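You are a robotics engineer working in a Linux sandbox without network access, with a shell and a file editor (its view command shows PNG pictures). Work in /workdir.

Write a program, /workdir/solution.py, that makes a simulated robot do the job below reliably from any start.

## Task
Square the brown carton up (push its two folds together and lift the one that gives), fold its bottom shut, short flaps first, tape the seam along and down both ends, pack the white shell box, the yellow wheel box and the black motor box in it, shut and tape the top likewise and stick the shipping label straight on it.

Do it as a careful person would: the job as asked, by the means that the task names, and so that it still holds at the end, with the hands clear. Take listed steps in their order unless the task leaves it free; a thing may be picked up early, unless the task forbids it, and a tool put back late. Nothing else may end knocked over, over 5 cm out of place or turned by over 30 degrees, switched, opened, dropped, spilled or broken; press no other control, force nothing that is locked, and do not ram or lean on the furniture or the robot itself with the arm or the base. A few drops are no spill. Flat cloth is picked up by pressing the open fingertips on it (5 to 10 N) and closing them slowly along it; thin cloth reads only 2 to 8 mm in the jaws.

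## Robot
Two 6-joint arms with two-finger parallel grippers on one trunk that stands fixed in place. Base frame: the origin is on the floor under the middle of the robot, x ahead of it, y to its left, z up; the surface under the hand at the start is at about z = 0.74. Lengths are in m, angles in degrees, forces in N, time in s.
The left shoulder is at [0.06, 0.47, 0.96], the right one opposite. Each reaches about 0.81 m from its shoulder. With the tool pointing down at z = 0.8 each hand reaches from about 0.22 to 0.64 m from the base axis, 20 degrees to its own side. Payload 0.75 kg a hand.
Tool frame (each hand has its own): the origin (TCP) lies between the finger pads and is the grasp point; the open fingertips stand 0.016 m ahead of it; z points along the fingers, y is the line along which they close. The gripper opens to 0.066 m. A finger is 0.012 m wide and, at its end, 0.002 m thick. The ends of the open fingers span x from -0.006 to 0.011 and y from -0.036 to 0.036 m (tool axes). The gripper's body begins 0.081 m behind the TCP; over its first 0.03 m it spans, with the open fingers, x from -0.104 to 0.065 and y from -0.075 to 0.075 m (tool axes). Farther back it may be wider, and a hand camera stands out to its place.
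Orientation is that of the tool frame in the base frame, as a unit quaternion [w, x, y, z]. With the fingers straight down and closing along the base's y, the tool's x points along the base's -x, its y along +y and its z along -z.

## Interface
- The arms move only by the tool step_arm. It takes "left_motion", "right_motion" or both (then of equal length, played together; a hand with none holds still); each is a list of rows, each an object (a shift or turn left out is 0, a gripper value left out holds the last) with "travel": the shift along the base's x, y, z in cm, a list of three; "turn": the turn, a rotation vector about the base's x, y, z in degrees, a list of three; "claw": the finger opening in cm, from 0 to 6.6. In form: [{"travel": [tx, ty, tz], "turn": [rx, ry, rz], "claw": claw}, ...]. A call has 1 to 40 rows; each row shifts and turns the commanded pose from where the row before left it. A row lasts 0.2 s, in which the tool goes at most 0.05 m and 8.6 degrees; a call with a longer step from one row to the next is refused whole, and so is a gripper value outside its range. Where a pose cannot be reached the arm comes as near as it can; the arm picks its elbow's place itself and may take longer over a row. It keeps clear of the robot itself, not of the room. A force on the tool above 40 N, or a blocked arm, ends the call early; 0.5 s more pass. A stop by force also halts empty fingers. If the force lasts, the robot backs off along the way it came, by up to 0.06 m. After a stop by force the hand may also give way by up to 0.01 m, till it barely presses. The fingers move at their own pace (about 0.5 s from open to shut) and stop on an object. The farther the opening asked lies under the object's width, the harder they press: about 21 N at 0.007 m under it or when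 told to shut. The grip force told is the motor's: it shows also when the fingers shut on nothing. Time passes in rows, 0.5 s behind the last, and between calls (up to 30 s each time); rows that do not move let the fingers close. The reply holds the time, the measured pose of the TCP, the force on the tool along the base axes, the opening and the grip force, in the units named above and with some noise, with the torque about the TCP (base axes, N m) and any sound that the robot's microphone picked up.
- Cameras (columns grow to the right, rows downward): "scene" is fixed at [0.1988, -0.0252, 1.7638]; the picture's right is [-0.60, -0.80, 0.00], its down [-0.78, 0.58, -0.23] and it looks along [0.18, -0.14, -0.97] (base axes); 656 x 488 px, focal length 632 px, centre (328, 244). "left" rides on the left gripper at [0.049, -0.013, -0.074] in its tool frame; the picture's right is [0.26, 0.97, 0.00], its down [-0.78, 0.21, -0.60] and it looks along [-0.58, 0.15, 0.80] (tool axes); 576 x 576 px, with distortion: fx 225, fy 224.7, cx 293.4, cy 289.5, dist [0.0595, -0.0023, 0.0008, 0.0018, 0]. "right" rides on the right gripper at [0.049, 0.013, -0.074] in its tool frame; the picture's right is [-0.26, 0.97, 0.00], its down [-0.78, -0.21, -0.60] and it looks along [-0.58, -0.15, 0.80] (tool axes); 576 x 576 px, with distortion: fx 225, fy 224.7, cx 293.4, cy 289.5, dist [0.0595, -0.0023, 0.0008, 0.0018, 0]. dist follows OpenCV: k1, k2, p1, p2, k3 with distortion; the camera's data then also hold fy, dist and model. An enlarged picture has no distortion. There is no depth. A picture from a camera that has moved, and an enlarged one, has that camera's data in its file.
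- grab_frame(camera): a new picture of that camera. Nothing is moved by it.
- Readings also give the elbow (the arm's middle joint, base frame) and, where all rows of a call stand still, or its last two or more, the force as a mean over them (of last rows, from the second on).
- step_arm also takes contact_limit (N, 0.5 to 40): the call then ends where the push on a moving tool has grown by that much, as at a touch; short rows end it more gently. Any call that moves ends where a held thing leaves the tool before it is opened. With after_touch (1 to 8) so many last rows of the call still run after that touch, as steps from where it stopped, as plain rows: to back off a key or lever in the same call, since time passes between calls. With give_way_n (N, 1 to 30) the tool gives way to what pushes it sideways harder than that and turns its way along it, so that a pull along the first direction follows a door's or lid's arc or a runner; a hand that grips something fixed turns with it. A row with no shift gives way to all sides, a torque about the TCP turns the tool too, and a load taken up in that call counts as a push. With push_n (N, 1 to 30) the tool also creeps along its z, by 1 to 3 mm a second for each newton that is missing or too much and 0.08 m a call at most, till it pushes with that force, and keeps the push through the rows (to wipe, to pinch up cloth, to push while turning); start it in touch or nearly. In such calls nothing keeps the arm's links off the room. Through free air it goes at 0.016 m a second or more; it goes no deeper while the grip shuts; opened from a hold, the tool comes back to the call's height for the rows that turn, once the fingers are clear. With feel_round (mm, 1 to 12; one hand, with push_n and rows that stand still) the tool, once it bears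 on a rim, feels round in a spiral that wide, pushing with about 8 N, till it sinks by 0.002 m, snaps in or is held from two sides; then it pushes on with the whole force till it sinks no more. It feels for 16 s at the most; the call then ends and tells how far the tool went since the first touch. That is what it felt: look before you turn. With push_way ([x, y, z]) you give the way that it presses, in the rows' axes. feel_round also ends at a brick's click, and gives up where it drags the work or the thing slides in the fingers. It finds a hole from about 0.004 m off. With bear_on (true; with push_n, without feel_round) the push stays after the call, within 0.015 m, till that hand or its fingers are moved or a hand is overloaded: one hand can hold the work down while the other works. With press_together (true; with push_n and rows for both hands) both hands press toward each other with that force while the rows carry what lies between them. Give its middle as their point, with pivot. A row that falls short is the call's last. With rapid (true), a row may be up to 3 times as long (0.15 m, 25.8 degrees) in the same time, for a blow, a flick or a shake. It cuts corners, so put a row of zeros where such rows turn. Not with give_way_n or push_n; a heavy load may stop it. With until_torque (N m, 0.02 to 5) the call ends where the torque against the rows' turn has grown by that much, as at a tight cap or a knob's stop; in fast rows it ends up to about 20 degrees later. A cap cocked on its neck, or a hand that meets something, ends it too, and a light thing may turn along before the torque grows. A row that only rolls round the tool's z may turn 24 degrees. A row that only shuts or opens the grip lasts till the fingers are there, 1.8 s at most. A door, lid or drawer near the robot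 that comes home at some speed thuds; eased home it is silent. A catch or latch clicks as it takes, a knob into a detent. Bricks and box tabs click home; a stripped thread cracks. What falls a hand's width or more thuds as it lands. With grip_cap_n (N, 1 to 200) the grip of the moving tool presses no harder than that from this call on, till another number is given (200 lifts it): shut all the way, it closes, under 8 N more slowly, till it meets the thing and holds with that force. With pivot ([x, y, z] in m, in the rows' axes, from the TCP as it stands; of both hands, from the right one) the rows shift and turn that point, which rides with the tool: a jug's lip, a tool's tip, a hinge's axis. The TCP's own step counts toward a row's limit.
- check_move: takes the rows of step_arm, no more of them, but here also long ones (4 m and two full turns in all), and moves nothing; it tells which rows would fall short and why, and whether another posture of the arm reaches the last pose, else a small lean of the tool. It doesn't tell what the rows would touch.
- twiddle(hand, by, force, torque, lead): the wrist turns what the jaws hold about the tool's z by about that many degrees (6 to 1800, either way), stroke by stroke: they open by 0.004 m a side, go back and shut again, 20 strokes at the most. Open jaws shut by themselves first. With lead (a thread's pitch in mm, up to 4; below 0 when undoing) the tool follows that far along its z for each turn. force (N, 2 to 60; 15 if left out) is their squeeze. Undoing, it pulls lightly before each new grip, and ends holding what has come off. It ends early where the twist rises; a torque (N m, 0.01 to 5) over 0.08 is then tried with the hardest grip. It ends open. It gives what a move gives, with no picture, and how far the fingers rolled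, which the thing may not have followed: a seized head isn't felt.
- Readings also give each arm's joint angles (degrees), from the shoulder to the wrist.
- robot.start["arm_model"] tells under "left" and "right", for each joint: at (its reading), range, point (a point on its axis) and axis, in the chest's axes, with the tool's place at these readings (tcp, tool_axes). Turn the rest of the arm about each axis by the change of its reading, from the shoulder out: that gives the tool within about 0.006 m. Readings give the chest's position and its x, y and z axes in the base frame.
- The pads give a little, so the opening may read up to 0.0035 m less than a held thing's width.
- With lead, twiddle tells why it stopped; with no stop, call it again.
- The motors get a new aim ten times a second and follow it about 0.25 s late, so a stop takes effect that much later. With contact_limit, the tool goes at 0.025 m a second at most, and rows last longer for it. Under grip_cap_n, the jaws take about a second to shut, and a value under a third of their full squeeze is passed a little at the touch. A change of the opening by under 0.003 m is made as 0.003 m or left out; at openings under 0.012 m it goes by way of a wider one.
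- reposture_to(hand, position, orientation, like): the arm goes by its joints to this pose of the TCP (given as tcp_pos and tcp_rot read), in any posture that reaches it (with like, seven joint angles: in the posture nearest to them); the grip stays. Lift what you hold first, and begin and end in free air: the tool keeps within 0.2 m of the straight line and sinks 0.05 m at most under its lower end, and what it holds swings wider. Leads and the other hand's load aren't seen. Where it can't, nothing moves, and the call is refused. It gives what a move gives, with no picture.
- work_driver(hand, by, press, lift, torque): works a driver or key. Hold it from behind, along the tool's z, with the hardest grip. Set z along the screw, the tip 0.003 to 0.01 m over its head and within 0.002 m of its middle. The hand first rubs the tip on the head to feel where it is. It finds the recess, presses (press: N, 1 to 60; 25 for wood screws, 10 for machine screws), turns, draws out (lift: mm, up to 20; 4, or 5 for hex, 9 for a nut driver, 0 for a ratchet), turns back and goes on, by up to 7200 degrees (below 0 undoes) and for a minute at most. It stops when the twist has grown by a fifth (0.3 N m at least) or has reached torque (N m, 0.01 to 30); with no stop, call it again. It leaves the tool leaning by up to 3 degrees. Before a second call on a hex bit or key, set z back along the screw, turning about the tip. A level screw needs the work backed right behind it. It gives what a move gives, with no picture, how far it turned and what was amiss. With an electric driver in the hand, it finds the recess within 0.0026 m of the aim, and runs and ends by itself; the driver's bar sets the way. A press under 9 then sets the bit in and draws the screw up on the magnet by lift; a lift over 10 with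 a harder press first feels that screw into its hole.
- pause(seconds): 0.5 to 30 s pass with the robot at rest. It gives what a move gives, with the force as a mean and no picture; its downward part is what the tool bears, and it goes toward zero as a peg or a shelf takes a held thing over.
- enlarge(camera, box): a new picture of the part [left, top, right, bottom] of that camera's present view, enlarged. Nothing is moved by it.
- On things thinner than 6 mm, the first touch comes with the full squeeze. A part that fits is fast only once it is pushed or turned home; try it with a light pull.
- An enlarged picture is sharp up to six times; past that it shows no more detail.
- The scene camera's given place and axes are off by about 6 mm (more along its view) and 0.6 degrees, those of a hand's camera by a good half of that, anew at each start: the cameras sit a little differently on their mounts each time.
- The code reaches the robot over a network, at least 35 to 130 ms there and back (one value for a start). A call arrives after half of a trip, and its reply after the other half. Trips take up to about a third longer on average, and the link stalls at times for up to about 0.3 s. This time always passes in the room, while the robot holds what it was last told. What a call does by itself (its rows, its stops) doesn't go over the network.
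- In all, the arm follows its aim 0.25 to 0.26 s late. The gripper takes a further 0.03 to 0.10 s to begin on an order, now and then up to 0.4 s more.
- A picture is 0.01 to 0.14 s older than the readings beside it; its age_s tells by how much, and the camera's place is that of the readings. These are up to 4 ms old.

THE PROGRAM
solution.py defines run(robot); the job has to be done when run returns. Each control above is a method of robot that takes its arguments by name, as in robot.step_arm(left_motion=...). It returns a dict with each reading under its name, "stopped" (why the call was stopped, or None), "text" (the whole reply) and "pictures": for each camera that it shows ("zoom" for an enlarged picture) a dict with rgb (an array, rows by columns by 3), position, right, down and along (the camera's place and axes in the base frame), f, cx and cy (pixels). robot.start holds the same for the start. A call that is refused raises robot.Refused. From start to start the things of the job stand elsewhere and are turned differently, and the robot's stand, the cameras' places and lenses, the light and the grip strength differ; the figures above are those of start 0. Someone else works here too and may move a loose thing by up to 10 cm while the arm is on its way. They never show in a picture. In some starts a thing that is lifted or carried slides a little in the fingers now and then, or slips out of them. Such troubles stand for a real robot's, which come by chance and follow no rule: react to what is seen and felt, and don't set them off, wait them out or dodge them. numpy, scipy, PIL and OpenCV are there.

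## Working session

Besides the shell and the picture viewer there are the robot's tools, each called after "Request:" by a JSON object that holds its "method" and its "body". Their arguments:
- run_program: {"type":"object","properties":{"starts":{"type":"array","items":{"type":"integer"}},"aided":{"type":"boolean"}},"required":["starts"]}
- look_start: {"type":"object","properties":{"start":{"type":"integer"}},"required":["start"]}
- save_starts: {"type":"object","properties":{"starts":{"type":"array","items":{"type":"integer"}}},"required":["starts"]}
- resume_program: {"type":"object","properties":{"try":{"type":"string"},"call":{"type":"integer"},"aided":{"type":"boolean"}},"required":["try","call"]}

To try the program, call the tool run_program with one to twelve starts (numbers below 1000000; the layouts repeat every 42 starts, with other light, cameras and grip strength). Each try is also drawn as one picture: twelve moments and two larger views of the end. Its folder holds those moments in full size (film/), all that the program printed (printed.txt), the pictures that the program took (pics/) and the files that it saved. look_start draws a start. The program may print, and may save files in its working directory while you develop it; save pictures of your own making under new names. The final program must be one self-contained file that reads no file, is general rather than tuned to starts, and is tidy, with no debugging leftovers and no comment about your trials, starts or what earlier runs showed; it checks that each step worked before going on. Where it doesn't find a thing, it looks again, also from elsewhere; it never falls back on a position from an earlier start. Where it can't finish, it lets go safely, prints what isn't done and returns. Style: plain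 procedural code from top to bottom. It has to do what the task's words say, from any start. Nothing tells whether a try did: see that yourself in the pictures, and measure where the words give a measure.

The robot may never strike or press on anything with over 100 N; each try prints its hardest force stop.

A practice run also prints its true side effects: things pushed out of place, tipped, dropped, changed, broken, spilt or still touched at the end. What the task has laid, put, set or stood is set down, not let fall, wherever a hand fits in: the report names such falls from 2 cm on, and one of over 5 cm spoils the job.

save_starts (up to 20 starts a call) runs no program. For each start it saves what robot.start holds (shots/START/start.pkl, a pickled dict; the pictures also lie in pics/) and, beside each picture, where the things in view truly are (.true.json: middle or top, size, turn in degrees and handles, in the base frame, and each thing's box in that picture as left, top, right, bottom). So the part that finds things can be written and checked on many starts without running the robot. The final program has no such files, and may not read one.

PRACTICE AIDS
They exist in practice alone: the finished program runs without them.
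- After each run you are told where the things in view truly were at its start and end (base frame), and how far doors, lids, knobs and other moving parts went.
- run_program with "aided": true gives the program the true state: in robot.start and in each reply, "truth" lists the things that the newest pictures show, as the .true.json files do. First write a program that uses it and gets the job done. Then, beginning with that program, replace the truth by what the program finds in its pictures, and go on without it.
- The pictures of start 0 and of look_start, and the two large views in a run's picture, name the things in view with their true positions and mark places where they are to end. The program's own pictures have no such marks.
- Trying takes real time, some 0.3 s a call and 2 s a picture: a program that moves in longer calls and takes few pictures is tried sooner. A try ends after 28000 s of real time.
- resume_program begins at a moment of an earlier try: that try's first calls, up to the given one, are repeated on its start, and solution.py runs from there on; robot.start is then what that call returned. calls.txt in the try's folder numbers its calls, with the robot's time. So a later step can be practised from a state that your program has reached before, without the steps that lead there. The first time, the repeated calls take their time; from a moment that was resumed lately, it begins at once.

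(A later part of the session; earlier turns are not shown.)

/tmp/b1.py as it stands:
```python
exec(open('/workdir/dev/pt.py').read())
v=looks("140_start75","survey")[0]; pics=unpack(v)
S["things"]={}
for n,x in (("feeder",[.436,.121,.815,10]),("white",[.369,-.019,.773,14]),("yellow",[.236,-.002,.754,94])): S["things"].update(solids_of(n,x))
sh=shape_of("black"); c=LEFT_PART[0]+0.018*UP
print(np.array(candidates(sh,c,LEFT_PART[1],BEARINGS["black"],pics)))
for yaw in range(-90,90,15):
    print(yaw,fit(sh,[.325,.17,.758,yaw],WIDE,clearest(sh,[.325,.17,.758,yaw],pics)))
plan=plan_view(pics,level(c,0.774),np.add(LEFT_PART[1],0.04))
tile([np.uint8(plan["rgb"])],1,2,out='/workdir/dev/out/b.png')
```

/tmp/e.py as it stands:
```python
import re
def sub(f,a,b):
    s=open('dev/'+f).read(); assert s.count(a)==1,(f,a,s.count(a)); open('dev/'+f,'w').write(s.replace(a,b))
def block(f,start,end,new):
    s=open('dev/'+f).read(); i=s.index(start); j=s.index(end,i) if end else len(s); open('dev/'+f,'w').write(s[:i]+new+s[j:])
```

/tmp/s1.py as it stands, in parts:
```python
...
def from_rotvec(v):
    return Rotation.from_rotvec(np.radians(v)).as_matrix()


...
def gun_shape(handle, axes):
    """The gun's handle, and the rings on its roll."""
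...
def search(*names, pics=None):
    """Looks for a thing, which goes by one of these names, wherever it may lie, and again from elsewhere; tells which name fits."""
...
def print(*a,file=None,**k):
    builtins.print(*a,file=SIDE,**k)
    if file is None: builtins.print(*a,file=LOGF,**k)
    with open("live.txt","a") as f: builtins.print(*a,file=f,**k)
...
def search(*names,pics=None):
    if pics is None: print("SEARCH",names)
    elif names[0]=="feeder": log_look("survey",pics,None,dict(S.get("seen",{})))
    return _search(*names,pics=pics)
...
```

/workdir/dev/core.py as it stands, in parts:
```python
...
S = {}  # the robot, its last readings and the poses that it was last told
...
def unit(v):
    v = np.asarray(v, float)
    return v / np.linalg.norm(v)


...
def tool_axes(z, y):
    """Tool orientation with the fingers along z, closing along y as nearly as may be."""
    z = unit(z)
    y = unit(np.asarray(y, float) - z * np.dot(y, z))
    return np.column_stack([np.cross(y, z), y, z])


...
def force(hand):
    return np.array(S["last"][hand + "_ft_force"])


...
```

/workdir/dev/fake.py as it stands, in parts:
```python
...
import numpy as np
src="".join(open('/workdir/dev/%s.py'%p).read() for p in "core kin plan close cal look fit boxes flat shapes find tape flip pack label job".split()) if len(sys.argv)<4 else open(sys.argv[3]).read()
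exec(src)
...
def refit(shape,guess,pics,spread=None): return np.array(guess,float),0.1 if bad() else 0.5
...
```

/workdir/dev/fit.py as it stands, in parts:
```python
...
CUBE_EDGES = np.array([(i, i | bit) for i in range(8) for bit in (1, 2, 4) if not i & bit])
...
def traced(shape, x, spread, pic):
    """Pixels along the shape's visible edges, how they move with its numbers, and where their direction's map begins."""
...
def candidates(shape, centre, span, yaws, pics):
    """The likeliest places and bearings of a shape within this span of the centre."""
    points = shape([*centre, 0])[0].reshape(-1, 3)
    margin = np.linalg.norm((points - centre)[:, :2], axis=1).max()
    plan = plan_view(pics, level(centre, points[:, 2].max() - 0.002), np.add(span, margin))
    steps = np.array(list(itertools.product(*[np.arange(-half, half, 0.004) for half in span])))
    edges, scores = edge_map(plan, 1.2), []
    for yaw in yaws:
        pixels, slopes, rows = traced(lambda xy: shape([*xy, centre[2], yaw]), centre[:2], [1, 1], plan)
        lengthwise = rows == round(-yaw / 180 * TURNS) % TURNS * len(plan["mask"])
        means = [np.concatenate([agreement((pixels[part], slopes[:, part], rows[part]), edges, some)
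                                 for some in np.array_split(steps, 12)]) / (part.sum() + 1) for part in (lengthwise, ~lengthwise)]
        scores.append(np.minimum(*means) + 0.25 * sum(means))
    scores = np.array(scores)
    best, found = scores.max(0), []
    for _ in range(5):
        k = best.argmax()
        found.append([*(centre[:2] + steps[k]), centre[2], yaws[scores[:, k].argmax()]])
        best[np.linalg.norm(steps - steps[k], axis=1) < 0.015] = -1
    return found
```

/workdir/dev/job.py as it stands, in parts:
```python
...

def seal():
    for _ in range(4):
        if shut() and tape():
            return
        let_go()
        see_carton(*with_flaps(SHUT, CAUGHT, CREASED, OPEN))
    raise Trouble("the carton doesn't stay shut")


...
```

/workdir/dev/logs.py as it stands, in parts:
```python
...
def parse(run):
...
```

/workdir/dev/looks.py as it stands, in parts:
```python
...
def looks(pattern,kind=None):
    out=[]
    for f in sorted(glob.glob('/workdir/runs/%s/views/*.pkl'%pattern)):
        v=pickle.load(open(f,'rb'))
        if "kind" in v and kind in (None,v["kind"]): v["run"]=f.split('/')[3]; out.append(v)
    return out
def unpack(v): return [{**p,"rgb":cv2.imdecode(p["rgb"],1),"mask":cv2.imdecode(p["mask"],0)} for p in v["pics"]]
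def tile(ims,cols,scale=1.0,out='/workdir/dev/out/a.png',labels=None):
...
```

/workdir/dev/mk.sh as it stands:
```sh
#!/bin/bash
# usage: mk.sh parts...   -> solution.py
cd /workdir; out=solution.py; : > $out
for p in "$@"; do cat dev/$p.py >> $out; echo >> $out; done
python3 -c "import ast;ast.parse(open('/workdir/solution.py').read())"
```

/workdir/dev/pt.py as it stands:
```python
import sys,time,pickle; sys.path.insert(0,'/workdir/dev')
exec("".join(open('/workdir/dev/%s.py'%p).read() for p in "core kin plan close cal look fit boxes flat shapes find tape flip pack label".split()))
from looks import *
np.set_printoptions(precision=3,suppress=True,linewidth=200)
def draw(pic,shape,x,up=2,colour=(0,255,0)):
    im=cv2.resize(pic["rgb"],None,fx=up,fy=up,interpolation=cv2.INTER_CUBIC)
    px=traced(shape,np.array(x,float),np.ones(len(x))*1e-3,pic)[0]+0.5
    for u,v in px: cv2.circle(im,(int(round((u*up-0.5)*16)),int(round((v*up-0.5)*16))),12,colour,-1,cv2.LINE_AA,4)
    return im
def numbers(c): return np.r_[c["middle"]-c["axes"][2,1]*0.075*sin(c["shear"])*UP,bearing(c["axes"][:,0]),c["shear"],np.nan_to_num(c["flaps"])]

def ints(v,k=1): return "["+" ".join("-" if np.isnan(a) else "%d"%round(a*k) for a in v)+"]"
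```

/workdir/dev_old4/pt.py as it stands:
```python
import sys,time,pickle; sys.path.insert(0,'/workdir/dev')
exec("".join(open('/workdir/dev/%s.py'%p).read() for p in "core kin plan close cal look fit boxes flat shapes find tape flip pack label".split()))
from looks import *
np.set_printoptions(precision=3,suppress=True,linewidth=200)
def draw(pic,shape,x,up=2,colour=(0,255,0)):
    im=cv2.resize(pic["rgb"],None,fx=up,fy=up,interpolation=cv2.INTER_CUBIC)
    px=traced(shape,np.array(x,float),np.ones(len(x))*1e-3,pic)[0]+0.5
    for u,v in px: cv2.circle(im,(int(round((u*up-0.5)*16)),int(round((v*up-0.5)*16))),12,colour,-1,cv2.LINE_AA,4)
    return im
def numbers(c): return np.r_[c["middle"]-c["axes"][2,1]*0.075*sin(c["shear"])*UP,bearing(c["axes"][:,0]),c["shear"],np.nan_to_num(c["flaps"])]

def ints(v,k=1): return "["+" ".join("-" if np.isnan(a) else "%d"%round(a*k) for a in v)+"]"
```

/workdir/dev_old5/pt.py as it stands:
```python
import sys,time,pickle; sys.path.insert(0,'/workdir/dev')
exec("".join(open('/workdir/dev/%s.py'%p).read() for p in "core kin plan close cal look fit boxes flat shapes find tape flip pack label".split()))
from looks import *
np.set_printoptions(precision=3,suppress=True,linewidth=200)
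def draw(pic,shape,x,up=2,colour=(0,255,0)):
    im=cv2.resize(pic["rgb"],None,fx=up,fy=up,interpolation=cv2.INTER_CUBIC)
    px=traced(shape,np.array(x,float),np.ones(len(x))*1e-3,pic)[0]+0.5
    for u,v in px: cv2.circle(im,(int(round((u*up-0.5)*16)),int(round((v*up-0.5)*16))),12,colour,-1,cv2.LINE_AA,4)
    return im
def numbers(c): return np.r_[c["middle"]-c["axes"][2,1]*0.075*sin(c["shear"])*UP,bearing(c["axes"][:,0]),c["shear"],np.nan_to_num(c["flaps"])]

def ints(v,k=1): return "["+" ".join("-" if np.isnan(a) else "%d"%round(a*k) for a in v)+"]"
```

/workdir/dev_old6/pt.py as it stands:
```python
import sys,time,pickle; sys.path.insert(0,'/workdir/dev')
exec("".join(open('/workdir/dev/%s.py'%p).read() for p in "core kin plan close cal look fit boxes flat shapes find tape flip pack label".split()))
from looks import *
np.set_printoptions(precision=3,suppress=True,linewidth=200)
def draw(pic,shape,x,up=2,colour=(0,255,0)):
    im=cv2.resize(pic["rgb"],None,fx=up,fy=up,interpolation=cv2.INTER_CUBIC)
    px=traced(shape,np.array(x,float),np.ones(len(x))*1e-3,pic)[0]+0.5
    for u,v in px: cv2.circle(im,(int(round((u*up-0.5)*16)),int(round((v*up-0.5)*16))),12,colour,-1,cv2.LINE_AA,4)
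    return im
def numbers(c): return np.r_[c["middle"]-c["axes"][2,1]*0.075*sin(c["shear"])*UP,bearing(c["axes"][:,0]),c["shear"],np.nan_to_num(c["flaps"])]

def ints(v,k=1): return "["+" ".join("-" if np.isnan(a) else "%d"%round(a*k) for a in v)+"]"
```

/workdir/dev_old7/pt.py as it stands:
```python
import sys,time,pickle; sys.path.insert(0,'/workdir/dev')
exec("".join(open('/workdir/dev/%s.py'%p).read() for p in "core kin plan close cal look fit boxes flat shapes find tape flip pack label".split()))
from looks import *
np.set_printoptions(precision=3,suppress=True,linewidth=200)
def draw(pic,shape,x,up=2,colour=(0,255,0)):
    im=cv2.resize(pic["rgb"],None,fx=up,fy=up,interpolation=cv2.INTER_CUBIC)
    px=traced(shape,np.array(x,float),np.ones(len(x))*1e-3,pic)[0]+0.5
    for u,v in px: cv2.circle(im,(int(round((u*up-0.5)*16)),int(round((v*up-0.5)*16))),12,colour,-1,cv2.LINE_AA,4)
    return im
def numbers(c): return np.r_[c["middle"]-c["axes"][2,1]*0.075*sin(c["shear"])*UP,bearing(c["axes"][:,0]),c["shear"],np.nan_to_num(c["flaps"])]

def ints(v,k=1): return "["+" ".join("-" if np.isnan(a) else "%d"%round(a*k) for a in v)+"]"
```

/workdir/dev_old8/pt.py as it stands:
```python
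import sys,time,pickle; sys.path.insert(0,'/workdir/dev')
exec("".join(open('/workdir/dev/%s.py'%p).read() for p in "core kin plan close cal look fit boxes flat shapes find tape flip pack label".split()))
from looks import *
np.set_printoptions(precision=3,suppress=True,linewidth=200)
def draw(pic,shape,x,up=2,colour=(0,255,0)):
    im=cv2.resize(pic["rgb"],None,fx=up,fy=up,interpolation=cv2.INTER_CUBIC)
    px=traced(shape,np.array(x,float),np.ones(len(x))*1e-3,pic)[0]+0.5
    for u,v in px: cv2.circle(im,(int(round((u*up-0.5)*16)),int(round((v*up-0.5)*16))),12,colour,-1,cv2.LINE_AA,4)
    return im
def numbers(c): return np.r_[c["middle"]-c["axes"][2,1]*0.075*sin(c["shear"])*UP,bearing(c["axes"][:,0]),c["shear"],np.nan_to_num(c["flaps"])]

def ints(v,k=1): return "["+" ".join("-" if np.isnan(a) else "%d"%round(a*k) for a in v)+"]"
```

View /workdir/dev/out/b.png

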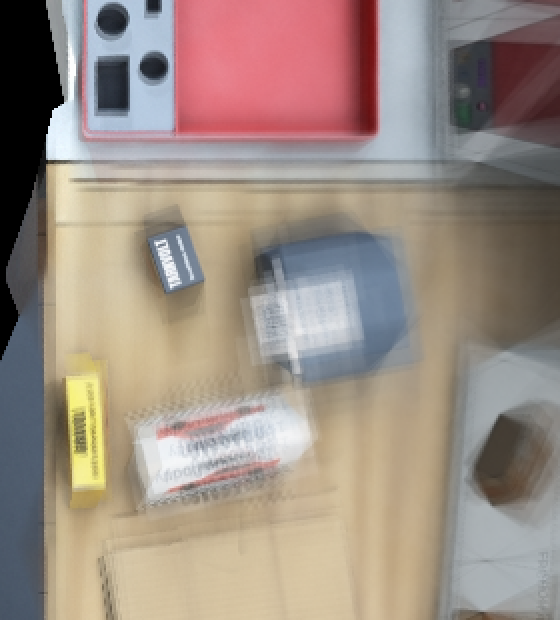

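View /workdir/dev/out/a.png

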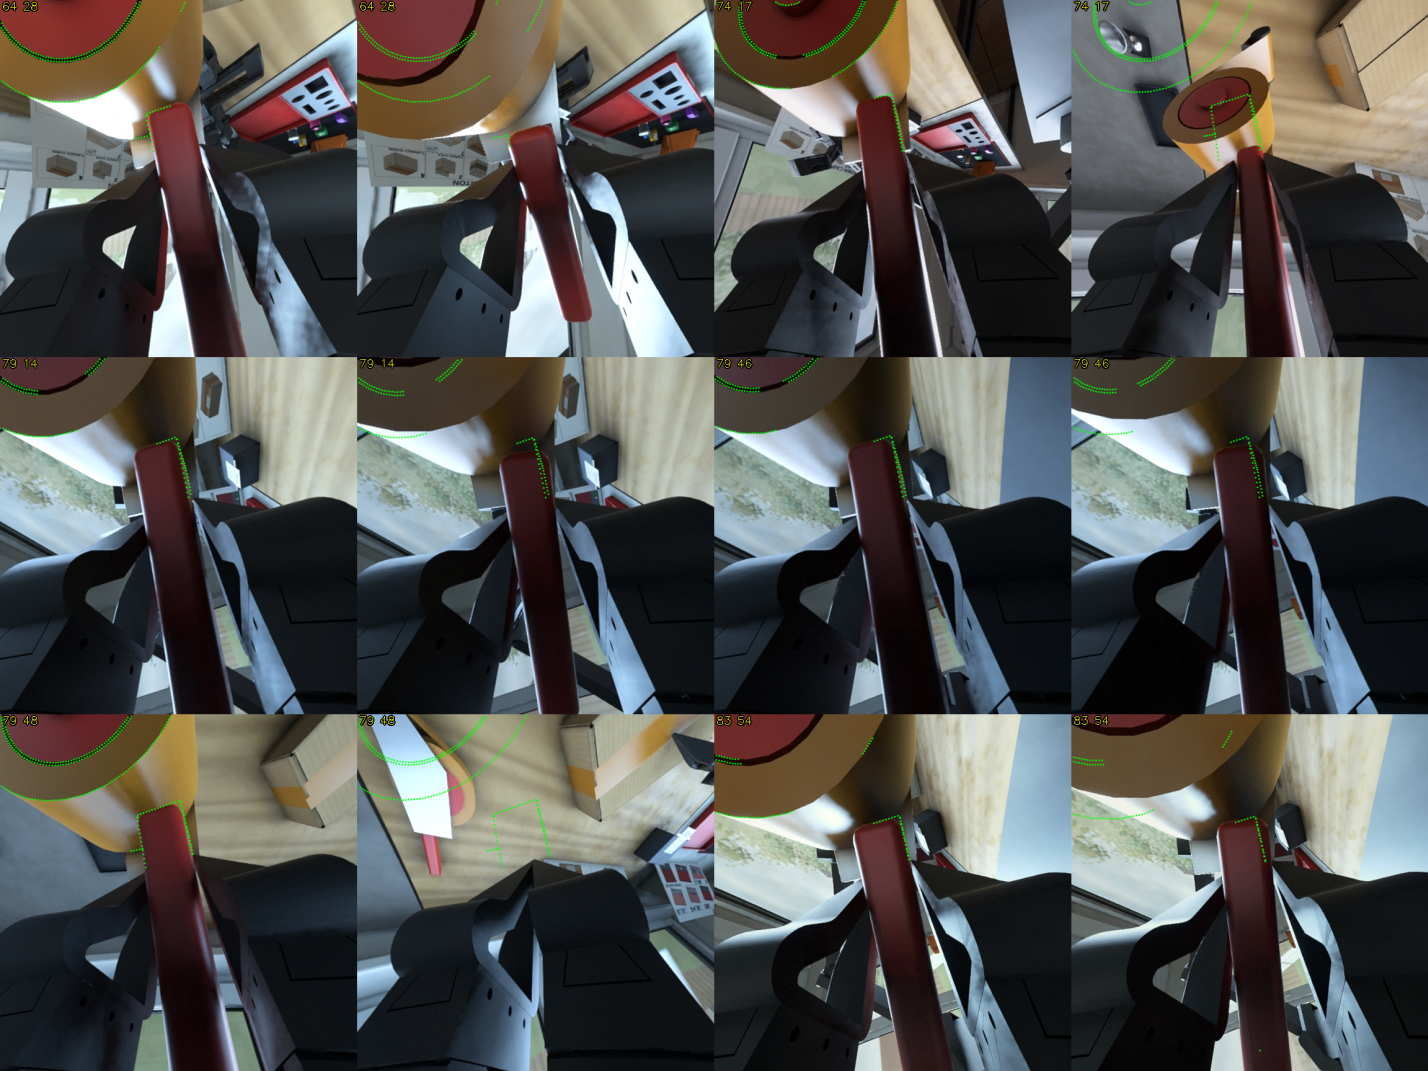

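```bash
cd /workdir; cat > /tmp/g2.py <<'E'
exec(open('/workdir/dev/pt.py').read())
for s in (64,73,74,76,77,78,79,81,82,83):
    L=looks("140_start%d"%s,"held"); out=""; last=-99
    for v in L:
        h,ax=v["seen"]; ang=np.degrees(np.arctan2(ax[0,0],ax[2,0]))
        if v["call"]-last>40: out+="\n   "
        last=v["call"]; out+="%.0f%s "%(ang,"!" if np.allclose(v["guess"][1],ax) else "")
    print(s,"grip",out)
E
python3 /tmp/g2.py; grep -n "wall -1" -B22 -A3 runs/140_start79/side.txt | head -60 | cut -c1-110; grep -o "right_gripper_force[^,]*" runs/140_start79/texts.txt | sort | uniq -c | sort -k1 -n -r | head -3
```

```text
64 grip 
   41 41 41 41 41 41 41 41 41 41 41 41 41 41 41 41 41 
   42 42 42 42 42 42 42 42 43 44 51 51! 
   41 41 41 41 41 41 41 41 41 41 41 41 41 41 42 42 42 
73 grip 
   42 42 42 42 42 42 42 42 42 42 42 42 42 42 43 43 43 
   43 43 43 43 43 43 43 43 43 43 43 43 43 43 44 44 44 
74 grip 
   43 43 43 43 43 43 43 43 43 43 43 43 43 43 43 43 43 
   44! 40 40 40 40 40 40 40 40 40 40 40 40 40 40 40 40 40 
76 grip 
   40 40 40 40 40 40 40 40 40 40 40 40 40 41 40 40 40 
   42 42 42 42 43 43 42 42 42 42 42 42 43 43 43 43 43 
77 grip 
   44 44 44 44 44 44 44 44 44 44 44 44 45 45 45 45 46 
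   44 44 44 44 44 44 44 44 45 45 45 48 50 50 51 51 51 
78 grip 
   43 44 44 44 44 44 43 43 44 43 43 43 44 44 45 45 44 
   44 45 44 45 45 45 44 45 45 45 45 45 45 45 48 48 50 
79 grip 
   44 44 44 44 44 44 44 44 44 44 44 44 49 50 50! 
   45 45 44 44 44 44 44 44 44 45 45 45 45 45 53 51 54 
   45 45 45 45 45 45 45 45 46 46 45 45 48 47 47! 
   43 43! 
81 grip 
   43 43 43 43 43 44 43 43 43 43 43 43 43 43 44 43 44 
   43 43 43 43 43 43 43 43 43 43 44 44 44 44 45 45 46 
82 grip 
   44 44 44 44 44 44 44 44 44 44 44 44 44 44 46 46 48 
   44 44 43 44 43 44 44 44 44 44 44 44 43 44 44 44 45 
83 grip 
   44 44 44 44 44 44 44 44 44 44 44 44 44 44 50 49 53 47 51 47 52 48 50 
   44 44 44 44 44 44 44 44 44 44 44 44 44 44 47 46 48 
   44 44 44 44 45 45 45 46 48 51 53 55 57 58 58! 
   44 44 44 44 45 46 
66--39,14,11   318 est [-31 2 11] o22.1 M [5] 
67--51,14,11   319 est [-42 1 11] o22.1 M [4] rip
68--63,14,11   320 est [-54 1 11] o22.1 M [7] 
69--75,14,11   322 est [-67 0 10] o22.1 M [9] rip
70--87,14,11   323 est [-78 -1 10] o22.1 M [10] rip
71--99,14,11   324 est [-91 0 10] o22.1 M [10] 
72--120,12,8   327 est [-126 -2 3] o22.1 M [22] rip
73-## MARK tape_top call 327 t=578.0
74--131,-4,0   328 est [-131 5 5] o21.8 M [44] 
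75--133,-2,0   330 est [-133 11 -3] o21.8 M [37] 
76--133,-2,0   332 est [-132 5 1] o21.8 M [22] 
77--131,-2,0   333 est [-130 4 -2] o21.8 M [24] 
78--125,-5,2   334 est [-123 3 -7] o21.8 M [35] 
79--125,-7,3   335 est [-122 2 -8] o21.8 M [45] 
80--125,-8,4   336 est [-122 2 -8] o21.8 M [51] 
81--125,-10,5  337 est [-121 2 -8] o21.8 M [59] 
82--125,-11,6  338 est [-120 1 -9] o21.8 M [62] 
83--125,-12,7  339 est [-118 1 -10] o21.8 M [65] 
84--125,-14,8  340 est [-115 0 -11] o22.1 M [63] 
85--125,-16,9  341 est [-113 -1 -11] o22.1 M [61] 
86--125,-17,10 342 est [-111 -2 -12] o22.4 M [66] 
87--131,-6,0   343 est [-130 2 0] o22.4 M [42] 
88:   wall -1 -78 [-2 0 3]
89-   GUN NOT SEEN q0.13
90-Taping broken off: the gun has turned in the jaws.
91-  !! call 345 heard: snap
--
126--39,14,11   446 est [-30 0 10] o21.8 M [-2] 
127--51,14,11   447 est [-42 0 10] o21.8 M [5] rip
128--63,14,11   448 est [-55 1 10] o21.8 M [5] rip
129--75,14,11   450 est [-67 0 10] o21.8 M [9] 
130--87,14,11   451 est [-79 0 10] o21.8 M [11] rip
131--99,14,11   452 est [-91 -1 10] o21.8 M [10] rip
132--120,12,8   455 est [-127 0 2] o21.8 M [29] 
133-## MARK tape_top call 455 t=770.7
134--131,-4,0   456 est [-132 6 4] o21.8 M [45] 
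135--133,-2,0   458 est [-134 3 6] o21.8 M [48] 
136--133,-2,0   460 est [-132 0 -1] o21.8 M [19] 
137--131,-2,0   461 est [-132 1 -4] o21.8 M [25] 
138--125,-5,2   462 est [-122 0 -12] o21.8 M [36] 
139--125,-7,3   463 est [-122 0 -12] o21.8 M [42] 
140--125,-8,4   464 est [-122 -2 -15] o21.8 M [43] 
141--125,-10,5  465 est [-120 -3 -17] o21.8 M [41] 
142--125,-11,6  466 est [-119 -3 -17] o21.8 M [56] 
143--125,-12,7  467 est [-119 -3 -17] o21.8 M [62] 
144--125,-14,8  468 est [-117 -4 -18] o22.1 M [61] 
145--125,-16,9  469 est [-114 -4 -18] o22.1 M [56] 
146--125,-17,10 470 est [-113 -5 -19] o22.1 M [61] 
147--131,-6,0   471 est [-129 -1 -5] o22.1 M [37] 
148:   wall -1 -78 [-2 0 3]
149--133,-24,0  473 est [-132 15 -33] o22.1 M [31] 
150--133,-24,0  475 est [-131 1 -24] o22.1 M [39] 
151--131,-24,0  476 est [-130 0 -24] o22.1 M [32] 
152--125,-27,2  477 est [-124 1 -28] o22.1 M [50] 
153--125,-28,3  478 est [-124 1 -29] o22.1 M [62] rip
154--131,-28,0  479 est [-131 2 -21] o22.1 M [40] 
155:   wall -1 -78 [-24 29 3]
156--180,-25,0  480 est [-179 3 -25] o22.1 M [7] 
157-  !! call 482 heard: snap
158--108,100,0  482 est [-108 -117 103] o22.1 M [2] snap
    197 right_gripper_force: 0.1
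    185 right_gripper_force: 0.0
     31 right_gripper_force: 0.2
```

```bash
cd /workdir; cat > /tmp/g3.py <<'E'
exec(open('/workdir/dev/pt.py').read())
ims=[];lab=[]
for run,k in (("140_start79",14),("140_start79",46),("140_start83",54),("140_start64",28)):
    v=looks(run,"held")[k]; pic=unpack(v)[0]; p,R=v["pose"]; handle,axes=v["guess"]
    def seated(x):
        turned = from_rotvec(x[3:]) @ axes
        return handle + x[:3] + 0.05 * (axes - turned)[:, 0], turned
    def shape(x): return gun_shape(p + R @ seated(x)[0], R @ seated(x)[1])
    res=[]
    for a in (0,4,8,12,16,22):
        for wider in (1,2):
            t=time.time(); x,q=refit(shape,np.array([0,0,0,0,a,0.]),[pic],wider*np.array([0.004,0.0015,0.004,2,3,3])); res.append((q,x))
        print(run,k,a,[("%.2f"%q,ints(x[:3],1e3),ints(x[3:])) for q,x in res[-2:]],"%.2fs"%(time.time()-t))
    q,x=max(res,key=lambda r:r[0]); ims.append(draw(pic,shape,x,up=1)); lab.append("%.2f"%q)
tile(ims,4,0.7,labels=lab)
E
python3 /tmp/g3.py
```

```text
140_start79 14 0 [('0.21', '[-1 3 -3]', '[0 1 3]'), ('0.12', '[-4 1 -1]', '[-7 -2 -1]')] 0.09s
140_start79 14 4 [('0.18', '[-1 -1 2]', '[2 2 4]'), ('0.21', '[-1 3 -3]', '[0 1 3]')] 0.10s
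140_start79 14 8 [('0.26', '[-1 3 -2]', '[-1 11 4]'), ('0.24', '[-3 3 -10]', '[-1 -3 5]')] 0.08s
140_start79 14 12 [('0.32', '[-3 -2 1]', '[3 15 9]'), ('0.31', '[0 3 1]', '[-1 17 4]')] 0.09s
140_start79 14 16 [('0.33', '[-2 -2 3]', '[2 16 8]'), ('0.32', '[-3 2 -2]', '[2 13 7]')] 0.08s
140_start79 14 22 [('0.36', '[0 3 1]', '[-2 24 5]'), ('0.38', '[1 3 3]', '[-2 27 6]')] 0.11s
140_start79 46 0 [('0.12', '[-7 0 -2]', '[2 -1 -1]'), ('0.24', '[-2 2 -6]', '[-1 0 7]')] 0.15s
140_start79 46 4 [('0.18', '[-2 3 2]', '[-1 4 3]'), ('0.44', '[-3 -3 -1]', '[0 9 11]')] 0.08s
140_start79 46 8 [('0.41', '[-2 2 -4]', '[-2 8 7]'), ('0.44', '[-2 2 0]', '[4 9 8]')] 0.10s
140_start79 46 12 [('0.40', '[-2 2 1]', '[2 10 8]'), ('0.43', '[-2 2 0]', '[4 9 8]')] 0.06s
140_start79 46 16 [('0.37', '[-1 3 -1]', '[-2 10 7]'), ('0.44', '[-3 -3 -1]', '[0 9 11]')] 0.08s
140_start79 46 22 [('0.37', '[-1 -2 5]', '[0 19 10]'), ('0.43', '[-3 -3 -1]', '[0 9 11]')] 0.07s
140_start83 54 0 [('0.13', '[-10 -3 0]', '[-1 -2 2]'), ('0.19', '[-13 -5 -2]', '[0 -3 6]')] 0.10s
140_start83 54 4 [('0.14', '[-9 -3 2]', '[-2 3 1]'), ('0.22', '[-13 -5 -3]', '[-2 11 9]')] 0.10s
140_start83 54 8 [('0.11', '[-8 -2 -1]', '[1 10 2]'), ('0.23', '[-12 -4 1]', '[-2 15 9]')] 0.11s
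140_start83 54 12 [('0.13', '[-10 -4 0]', '[-1 14 6]'), ('0.23', '[-12 -4 0]', '[-2 16 9]')] 0.10s
140_start83 54 16 [('0.12', '[0 -1 1]', '[0 16 1]'), ('0.21', '[-7 -4 7]', '[-4 29 8]')] 0.09s
140_start83 54 22 [('0.21', '[1 -2 4]', '[-2 21 8]'), ('0.24', '[1 -2 17]', '[-3 31 9]')] 0.08s
140_start64 28 0 [('0.10', '[-2 -2 -5]', '[1 -2 -6]'), ('0.37', '[-7 1 -4]', '[-1 23 0]')] 0.13s
140_start64 28 4 [('0.15', '[-4 0 -3]', '[4 4 -5]'), ('0.38', '[-7 1 -4]', '[0 23 0]')] 0.10s
140_start64 28 8 [('0.38', '[-7 1 -4]', '[0 23 0]'), ('0.38', '[-6 0 -3]', '[0 23 0]')] 0.14s
140_start64 28 12 [('0.36', '[-7 2 -6]', '[0 20 -1]'), ('0.37', '[-7 0 -2]', '[1 23 0]')] 0.10s
140_start64 28 16 [('0.38', '[-6 0 -3]', '[0 23 0]'), ('0.39', '[-6 1 -3]', '[0 23 0]')] 0.14s
140_start64 28 22 [('0.39', '[-6 0 -3]', '[0 23 0]'), ('0.39', '[-7 1 -3]', '[0 23 0]')] 0.17s
```

View /workdir/dev/out/a.png

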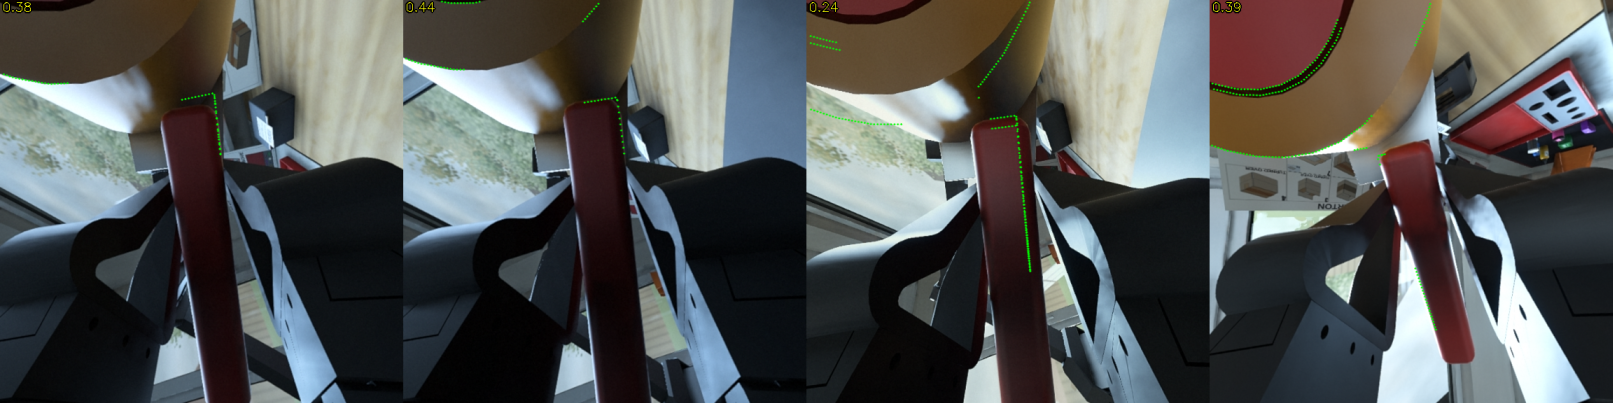

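```bash
cd /workdir; cat > /tmp/g4.py <<'E'
import re,glob
for f in sorted(glob.glob('runs/140_start*/side.txt')):
    L=open(f).read().splitlines(); out=[]
    for i,l in enumerate(L):
        if l.startswith("   wall -1"):
            j=i-2; seq=[]
            while L[j].startswith("-125") or "!!" in L[j]:
                if "!!" not in L[j]: seq.append(L[j])
                j-=1
            seq=[L[j]]+seq[::-1]
            M=[re.search(r"M \[(-?\d+)",s).group(1) for s in seq]; o=[float(re.search(r" o([\d.]+)",s).group(1)) for s in seq]
            X=[re.search(r"est \[(-?\d+)",s).group(1) for s in seq]
            h=l.split("[")[1].split()
            out.append("  h%s d%s "%(h[0],h[1])+" ".join(m+("^" if k and o[k]>o[k-1] else "")+("*" if "rip" in seq[k] else "") for k,m in enumerate(M))+"  x "+X[1]+">"+X[-1])
    print(f[14:16]); print("\n".join(out))
E
python3 /tmp/g4.py; grep -h "^wall\|   wall 1" runs/140_start*/log.txt | awk '{print $4,$5}' | sort | uniq -c | sort -k2 | tr '\n' ';'; sed -n 1,14p runs/140_start73/log.txt | cut -c1-150;  sed -n 14,30p runs/140_start73/log.txt | cut -c1-120
```

```text
64
  h-2 d14 28 24 30 48 58*  x -123>-122
  h-24 d35 36 23 32 50 60 52*  x -123>-122
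  h-2 d5 22 39*  x -123>-123
  h-32 d42 26 56*  x -122>-122
73
  h-2 d13 24 24 42^ 45 51 46^*  x -122>-120
  h-24 d36 28 46 34^ 56 58 60*  x -122>-122
  h-2 d2 25 39*  x -123>-123
  h-32 d33 22 59*  x -123>-123
74
  h-2 d14 32 25 29 35 46 39 55*  x -121>-118
  h-24 d35 23 26 30 26 48 47 57 63*  x -122>-117
  h-2 d9 28 52*  x -122>-122
  h-32 d33 24 25 45 60^*  x -118>-118
75

76
  h-2 d16 30 22 27 30 35 47 55*  x -121>-117
  h-24 d38 25 26 34 41 63 46 46*  x -121>-119
  h-2 d6 38 28 31 55 56 55^*  x -121>-119
  h-32 d32 21 41 57 64 69*  x -121>-121
77
  h-2 d16 30 35 29 42 51 46 54^ 57*  x -122>-117
  h-24 d35 26 28 41 43 52 51*  x -123>-120
  h-2 d5 27 39^ 49 53 52^*  x -121>-119
  h-32 d35 32 47 51 62*  x -123>-121
78
  h-2 d15 26 28 31 39 53 44 59 61*  x -121>-117
  h-24 d35 28 26 27 38 64*  x -121>-120
  h-2 d0 28 30 39 55 47 60 67 65 72 77^  x -121>-114
  h-32 d32 25 60 62 61*  x -123>-121
79
  h-2 d0 24 35 45 51 59 62 65 63^ 61 66^  x -123>-111
  h-2 d0 25 36 42 43 41 56 62 61^ 56 61  x -122>-113
  h-24 d29 32 50 62*  x -124>-124
  h-2 d0 33 42 51 52 60 75 62 72^ 79 98^  x -124>-115
81
  h-2 d11 24 47*  x -123>-123
  h-24 d32 20 41*  x -122>-122
  h-2 d9 27 55 46 57*  x -123>-122
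  h-32 d33 22 72*  x -124>-124
82
  h-2 d17 22 27 37 46 36 53 52 72*  x -122>-119
  h-24 d35 38 41 57 57 57 70 70 68*  x -123>-121
  h-2 d14 23 34 39 45 50 53*  x -122>-119
  h-34 d36 29 37 57 60*  x -123>-122
83
  h-2 d0 29 24 31 33 44 48 44 61 50^  x -123>-115
  h-24 d0 29 29 27 39 41 55 50 70^ 71 69^  x -121>-116
  h-24 d0 22 30 44 41 60 53 58 70 74^ 81  x -121>-118
  h-15 d0 25 29 25 49 53 62 60 65 79 90  x -121>-118
  h-24 d0 23 33 28 29 57 52 46 75 66 95  x -122>-119
  h-2 d0 30 33 30 43 34 44 56 56^ 57^  x -122>-114
  h-24 d31 29 54*  x -129>-129
  h-2 d7 29 27 32 46 54 47 61^ 60^*  x -121>-111
      1 [-10 11;      4 [-10 12;      2 [-10 13;      1 [-10 14;      4 [-10 15;      3 [-10 16;      3 [-10 17;      2 [-10 18;      3 [-10 19;      1 [-32 0;      1 [-36 33;      1 [-40 40;      3 [-40 41;      4 [-40 42;      5 [-40 43;      3 [-40 44;      4 [-40 45;      3 [-40 46;      1 [-40 48;   feeder [460 273 816] 7 q0.51 no truth 
   gun [293 -429 770] 7 q0.54 no truth 
   white [503 133 775] -6 q0.52 no truth 
   yellow [307 252 756] -10 q0.50 no truth 
   black [261 345 758] -62 q0.47 no truth 
   lie [319 -129 746] -102.6 th3 [0 0 0 0] q[10 40]
## MARK get_bearings call 36 t=50.5
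   white [503 133 776] -6 q0.65 no truth moved [0 -1 1]
   white [-80 -1 866] -89 q0.66 no truth moved [3 -1 -1]
   yellow [308 252 756] -10 q0.60 no truth moved [1 0 0]
  !! call 54 stopped in row 3 (left hand): the force on the tool changed by as much as was asked; the commanded pose now lies on the row's line, as fa
   yellow [285 247 753] -12 q0.18 no truth moved [-23 -4 -3]
SEARCH ('yellow',)
   yellow [253 220 754] -13 q0.48 no truth moved [-55 -31 -1]
   yellow [253 220 754] -13 q0.48 no truth moved [-55 -31 -1]
   yellow [254 219 756] -13 q0.59 no truth moved [1 -1 1]
   yellow [5 41 848] 90 q0.60 no truth moved [-1 -4 0]
   black [262 344 755] -62 q0.50 no truth moved [1 -1 -3]
   black [4 -66 848] 90 q0.44 no truth moved [-2 -1 -3]
## MARK clear_table call 124 t=234.2
   lie [320 -129 745] -102.7 th2 [0 0 0 0] q[38]
   lie [331 -70 744] -98.8 th2 [0 0 0 0] q[34 34]
   lie [322 -71 746] -96.5 th2 [0 0 0 0] q[36 35]
## MARK place_flat call 161 t=300.3
  !! call 166 stopped in row 1 (left hand): the force on the tool passed its limit at 41 N (the readings are from after 
## MARK square_up call 177 t=346.1
   lie [334 9 817] -96.2 th90 [-1 0 -1 -2] q[45 36 8 11]
## MARK square call 181 t=351.5
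## MARK stand_up True call 191 t=377.4
   std [378 -153 868] -45.0 th77 [-1 -2 1 -9] q[39]
## MARK stand call 195 t=384.0
```

```bash
cd /workdir; cp -r dev dev_old9; cat > /tmp/ed.py <<'E'
exec(open('/tmp/e.py').read())
sub('fit.py','''    points = shape([*centre, 0])[0].reshape(-1, 3)
    margin''','''    def alone(x):
        outline, bodies = shape(x)
        return outline, bodies[:len(outline) // len(CUBE_EDGES)]

    points = shape([*centre, 0])[0].reshape(-1, 3)
    margin''')
sub('fit.py','traced(lambda xy: shape([*xy, centre[2], yaw])','traced(lambda xy: alone([*xy, centre[2], yaw])')
sub('job.py','''def seal():
    for _ in range(4):''','''def seal():
    for _ in range(6):''')
E
python3 /tmp/ed.py; python3 /tmp/b1.py 2>&1 | head -5
bash dev/mk.sh core kin plan close cal look fit boxes flat shapes find tape flip pack label job; wc solution.py; head -30 dev/core.py; for p in kin plan close cal look fit boxes flat shapes find tape flip pack label job; do echo "== $p: $(grep -m3 -E '^(def|[A-Z])' dev/$p.py | cut -c1-50 | tr '\n' '|')"; done
python3 - <<'E'
import ast,re
src=open('/workdir/solution.py').read(); t=ast.parse(src)
names=[]
for n in t.body:
    if isinstance(n,(ast.FunctionDef,ast.ClassDef)): names.append(n.name)
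    elif isinstance(n,ast.Assign):
        for x in ast.walk(n.targets[0]):
            if isinstance(x,ast.Name): names.append(x.id)
    elif isinstance(n,(ast.Import,ast.ImportFrom)): names+= [(a.asname or a.name) for a in n.names]
used=[x.id for x in ast.walk(t) if isinstance(x,ast.Name) and isinstance(x.ctx,ast.Load)]
print("unused",[n for n in names if n not in used]); print("dups",{n for n in names if names.count(n)>1})
for f in ast.walk(t):
    if isinstance(f,ast.FunctionDef):
        loads={x.id for x in ast.walk(f) if isinstance(x,ast.Name) and isinstance(x.ctx,ast.Load)}
        st={x.id for x in ast.walk(f) if isinstance(x,ast.Name) and isinstance(x.ctx,ast.Store)}|{a.arg for a in f.args.args}
        u=st-loads-{"_"}
        if u: print(f.name,u)
print([ (i+1,l.strip()[:110]) for i,l in enumerate(src.splitlines()) if "print(" in l or "open(" in l or "truth" in l])
print(max(map(len,src.splitlines())))
E
grep -n "#" solution.py | cut -c1-200 | sed 's/^\([0-9]*\):.*#/\1 #/' 
```

```text
[[  0.326   0.17    0.758 -72.   ]
 [  0.302   0.322   0.758 -90.   ]
 [  0.218   0.238   0.758 -90.   ]
 [  0.622   0.362   0.758 -90.   ]
 [  0.486   0.118   0.758 -78.   ]]
 2164 12955 96661 solution.py
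import itertools
import math
import re
import numpy as np
import cv2
from scipy import fft
from scipy.spatial.transform import Rotation

HANDS = ("left", "right")
UP = np.array([0.0, 0.0, 1.0])
S = {}  # the robot, its last readings and the poses that it was last told


class Trouble(Exception):
    """A step of the job can't be done."""


def need(result, why):
    if not result:
        raise Trouble(why)
    return result


def unit(v):
    v = np.asarray(v, float)
    return v / np.linalg.norm(v)


def rot(axis, degrees):
    return Rotation.from_rotvec(unit(axis) * math.radians(degrees)).as_matrix()
== kin: SHOULDER = {"left": np.array([0.06, 0.47, 0.96]), |UPPER_ARM, UPPER_BEND, FOREARM, HAND_LENGTH = 0.30|FRICTION = np.array([0.18, 0.8, 0.45, 0.21, 0.28, |
== plan: PLATFORM = {"centre": np.array([-0.02, 0.0, 0.803]|TABLE = 0.74|REST = {"left": (np.array([0.3, 0.42, 1.1]), slant|
== close: LENGTH, WIDTH = 0.1118, 0.0768  # from the carton'|def fingertip(tip, R, side, width):|def leaning(out, tilt, camera):|
== cal: def finger_outlines(hand):|def free_of(pic, outlines):|def landmarks(pic, mask):|
== look: CAMERA = np.array([0.049, 0.0, -0.074])  # in the |def viewpoint(hand, target, side, distance, slope)|def sight(camera):|
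== fit: TURNS = 12  # directions in which edges are told a|CUBE_EDGES = np.array([(i, i | bit) for i in range|PLAIN = 51  # of 255: what a place without an edge|
== boxes: BOX_SIZES = {"white": np.array([0.16, 0.05, 0.068]|PARKING = {"white": (-0.083, 0.0), "yellow": (0.00|GENTLE = 7  # the white box is crushed by a full g|
== flat: TIP = np.array([0.0, 0.0, 0.016])|SPOT, SEAM = np.array([0.368, -0.145, TABLE]), -45|def tip_of(hand, aside=0.0):|
== shapes: BOARD = 0.0035|OPEN, CREASED, CAUGHT, SHUT = np.array([[0.0, 0, 0|LABEL = np.array([0.09, 0.06, 0.0002])|
== find: NEAR, WIDE = [0.004, 0.004, 0.002, 2], [0.009, 0.0|HEIGHTS = {"feeder": 0.075, "white": 0.034, "yello|BEARINGS = {"feeder": range(-45, 46, 4), "white": |
== tape: ROLLER = np.array([0.2354, -0.033, 0.0])  # from t|GRIP_YIELD = 9.0  # degrees by which the gun is le|GUN_WEIGHT = 4.5 * UP, np.array([0.115, 0.015, 0.0|
== flip: def clasping(axle, seam, gap=0.0, squeeze=0.0, rol|def both(*stages):|def clasp(axle, seam, roll=0.0, squeeze=10):|
== pack: FLOOR = TABLE + 0.008  # of the upright carton|BERTHS = {"white": (0.0, -0.0375, 0, -14), "yellow|def astride(rim, seam, finger, *stages):|
== label: PINCH = 0.011  # how much of the label's length th|def take_label(label):|def lay_label(middle, seam, askew):|
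== job: def get_bearings():|def move_box(name, goals, height, **options):|def parking(name):|
unused ['DOWN', 'force', 'run']
dups set()
take_box {'goal'}
[(1711, 'print(f"Taping broken off: {why}.")'), (2064, 'print(f"The gun isn\'t put back, as {why}.")'), (2162, 'print(f"Stopped, as {why}. Not done: {\', \'.join(name for name, _ in steps)}.")')]
142
11 # the robot, its last readings and the poses that it was last told
162 # a flap that passes between open fingers counts as held and lost
339 # degrees by which each joint trails its command
340 # degrees by which each joint gives per N m
492 # from the carton's middle to its end walls and to its side walls
759 # in the tool's axes
798 # directions in which edges are told apart
800 # of 255: what a place without an edge scores on the whole
942 # on the platform, where both arms reach
943 # the white box is crushed by a full grip
1029 # the place and bearing at which both hands get at the carton best
1186 # how far the two short flaps and the two long flaps are folded in
1272 # how far a guess may be off in place and bearing
1273 # of their middles, on the table
1279 # the least match at which a thing counts as seen
1306 # the gun's round roll matches at any bearing
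1457 # from the handle's middle, in the gun's axes: along, left and up as it lies
1458 # degrees by which the gun is levered in the jaws per N m
1768 # of the upright carton
1769 # along, aside, turn, lean
1825 # how much of the label's length the fingers take
1997 # a long flap leans in so far only over the short ones
2102 # it would block the short flaps
```

```bash
cd /workdir; grep -n "^DOWN" -B1 -A1 dev/*.py | grep -v "^dev/old" | head; grep -n "^def force" -A3 dev/core.py; grep -n "def take_box" -A22 dev/boxes.py | grep -n goal
cat > dev/final.py <<'E'
import ast,re
PARTS=[("core","Geometry and plain moves"),("kin","The arms: reach, and how they give under load"),("plan","Ways round the things"),
("close","Folding the flaps shut"),("cal","Calibrating the cameras"),("look","Taking pictures"),("fit","Fitting shapes to pictures"),
("boxes","Carrying the boxes"),("flat","Squaring the carton and standing it up"),("shapes","The shapes of the things"),("find","Finding the things"),
("tape","Taping"),("flip","Moving the carton with both hands"),("pack","Opening the flaps and placing the boxes"),("label","The label"),("job","The job, step by step")]
out='''"""Sets up a carton, tapes its bottom, packs three boxes in it, tapes its top and labels it.

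Things are found by fitting their known shapes to the edges in the pictures. Each step is checked by
sight, sound or touch, and is done again if it didn't work. Lengths are in m, angles in degrees, forces in N.
"""
'''
for p,title in PARTS:
    s=open('/workdir/dev/%s.py'%p).read().strip("\n")
    head="# "+title+" "+"-"*(100-len(title))
    if p=="core": s=s.replace("\n\n\ndef unit(","\n\n\n"+head+"\n\ndef unit(",1); out+=s+"\n"
    else: out+="\n\n"+head+"\n\n"+s+"\n"
ast.parse(out); open('/workdir/solution.py','w').write(out)
E
```

```text
dev/core.py-60-
dev/core.py:61:DOWN = tool_axes([0, 0, -1], [0, 1, 0])
dev/core.py-62-
83:def force(hand):
84-    return np.array(S["last"][hand + "_ft_force"])
85-
86-
1:50:def take_box(name, goals, **options):
2:51-    """Grips and lifts a box; tells the hand, the hold and the goal, or None."""
4:53-        plan = plan_move(name, goals, **options)
7:56-        hand, hold, goal = plan
```

```bash
cd /workdir; sed -n 56,64p dev/core.py; cat > /tmp/ed.py <<'E'
exec(open('/tmp/e.py').read())
sub('core.py','''DOWN = tool_axes([0, 0, -1], [0, 1, 0])


''','')
sub('core.py','''def force(hand):
    return np.array(S["last"][hand + "_ft_force"])


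''','')
sub('boxes.py','hand, hold, goal = plan\n','hand, hold, _ = plan\n')
open('/workdir/dev/dbg.py','a').write('\ndef force(hand): return np.array(S["last"][hand + "_ft_force"])\n')
E
python3 /tmp/ed.py; python3 dev/final.py; sed -n 1,32p solution.py; sed -n 60,72p solution.py; (python3 dev/fake.py 0 1 2>&1 | tail -3 | cut -c1-200) ; (python3 dev/fake.py 0.1 2 2>&1 | tail -3| cut -c1-200); cp solution.py final_v1.py
```

```text
def slant(toward, tilt, roll=0.0):
    """Tool orientation that points down, tilted toward a bearing; unrolled, the fingers close level."""
    return rot(UP, toward) @ rot([0, 1, 0], 180 - tilt) @ rot(UP, roll)


DOWN = tool_axes([0, 0, -1], [0, 1, 0])


def note(reply):
"""Sets up a carton, tapes its bottom, packs three boxes in it, tapes its top and labels it.

Things are found by fitting their known shapes to the edges in the pictures. Each step is checked by
sight, sound or touch, and is done again if it didn't work. Lengths are in m, angles in degrees, forces in N.
"""
import itertools
import math
import re
import numpy as np
import cv2
from scipy import fft
from scipy.spatial.transform import Rotation

HANDS = ("left", "right")
UP = np.array([0.0, 0.0, 1.0])
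S = {}  # the robot, its last readings and the poses that it was last told


class Trouble(Exception):
    """A step of the job can't be done."""


def need(result, why):
    if not result:
        raise Trouble(why)
    return result


# Geometry and plain moves ----------------------------------------------------------------------------

def unit(v):
    v = np.asarray(v, float)
    return math.degrees(math.atan2(v[1], v[0]))


def slant(toward, tilt, roll=0.0):
    """Tool orientation that points down, tilted toward a bearing; unrolled, the fingers close level."""
    return rot(UP, toward) @ rot([0, 1, 0], 180 - tilt) @ rot(UP, roll)


def note(reply):
    if "left_tcp_pos" in reply:
        S["last"] = reply
    S["heard"].update(re.findall(r"\w+", "".join(re.findall(r"heard:.*", reply.get("text", "")))))
    return reply

calls 485 t 774 cpu 5

calls 495 t 788 cpu 5
```

```bash
cd /workdir; grep -n "solution" dev/fake.py | cut -c1-150; python3 - <<'E'
import symtable,builtins
src=open('/workdir/solution.py').read(); top=symtable.symtable(src,'s','exec')
defined={s.get_name() for s in top.get_symbols() if s.is_assigned() or s.is_imported() or s.is_namespace()}|set(dir(builtins))
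bad=set()
def walk(t):
    for s in t.get_symbols():
        if s.is_global() and s.is_referenced() and s.get_name() not in defined: bad.add((t.get_name(),s.get_name()))
    for c in t.get_children(): walk(c)
walk(top); print("undefined",bad)
E
df -h /workdir | tail -1
```

```text
undefined set()
/dev/vda        252G   15G   68G  18% /
```

```bash
cd /workdir; head -8 dev/fake.py | cut -c1-220; python3 dev/fake.py 0.1 3 solution.py 2>&1 | tail -2 | cut -c1-200; grep -o 'S\["[a-z_]*"\]' solution.py | sort | uniq -c | tr '\n' ' '; grep -n "def begin" -A8 solution.py
```

```text
"""Runs the job on an ideal robot with perception stubbed, to catch Python errors. usage: fake.py [failure rate]"""
import sys,pickle,time,random
import numpy as np
src="".join(open('/workdir/dev/%s.py'%p).read() for p in "core kin plan close cal look fit boxes flat shapes find tape flip pack label job".split()) if len(sys.argv)<4 else open(sys.argv[3]).read()
exec(src)
RATE=float(sys.argv[1]) if len(sys.argv)>1 else 0; random.seed(int(sys.argv[2]) if len(sys.argv)>2 else 0)
def bad(k=1): return random.random()<RATE*k
class Fake:

calls 607 t 938 cpu 7
     19 S["aim"]       5 S["bent"]       5 S["borrowed"]      24 S["carton"]       5 S["errors"]       5 S["gripping"]       5 S["gun"]       8 S["heard"]      10 S["home"]       6 S["last"]       9 S["robot"]       4 S["rub"]       3 S["snug"]      21 S["things"]       7 S["told"]      15 S["trim"] 95:def begin(robot):
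96-    S.clear()
97-    S["robot"], S["heard"] = robot, set()
98-    note(robot.start)
99-    S["errors"] = {"left": np.zeros(12), "right": np.zeros(12), "scene": np.zeros(6)}
100-    S["aim"] = {h: pose(h) for h in HANDS}
101-    S["told"] = {h: read_pose(h) for h in HANDS}
102-    S["rub"] = {h: np.zeros(6) for h in HANDS}
103-    S["trim"] = {h: np.zeros(3) for h in HANDS}
```

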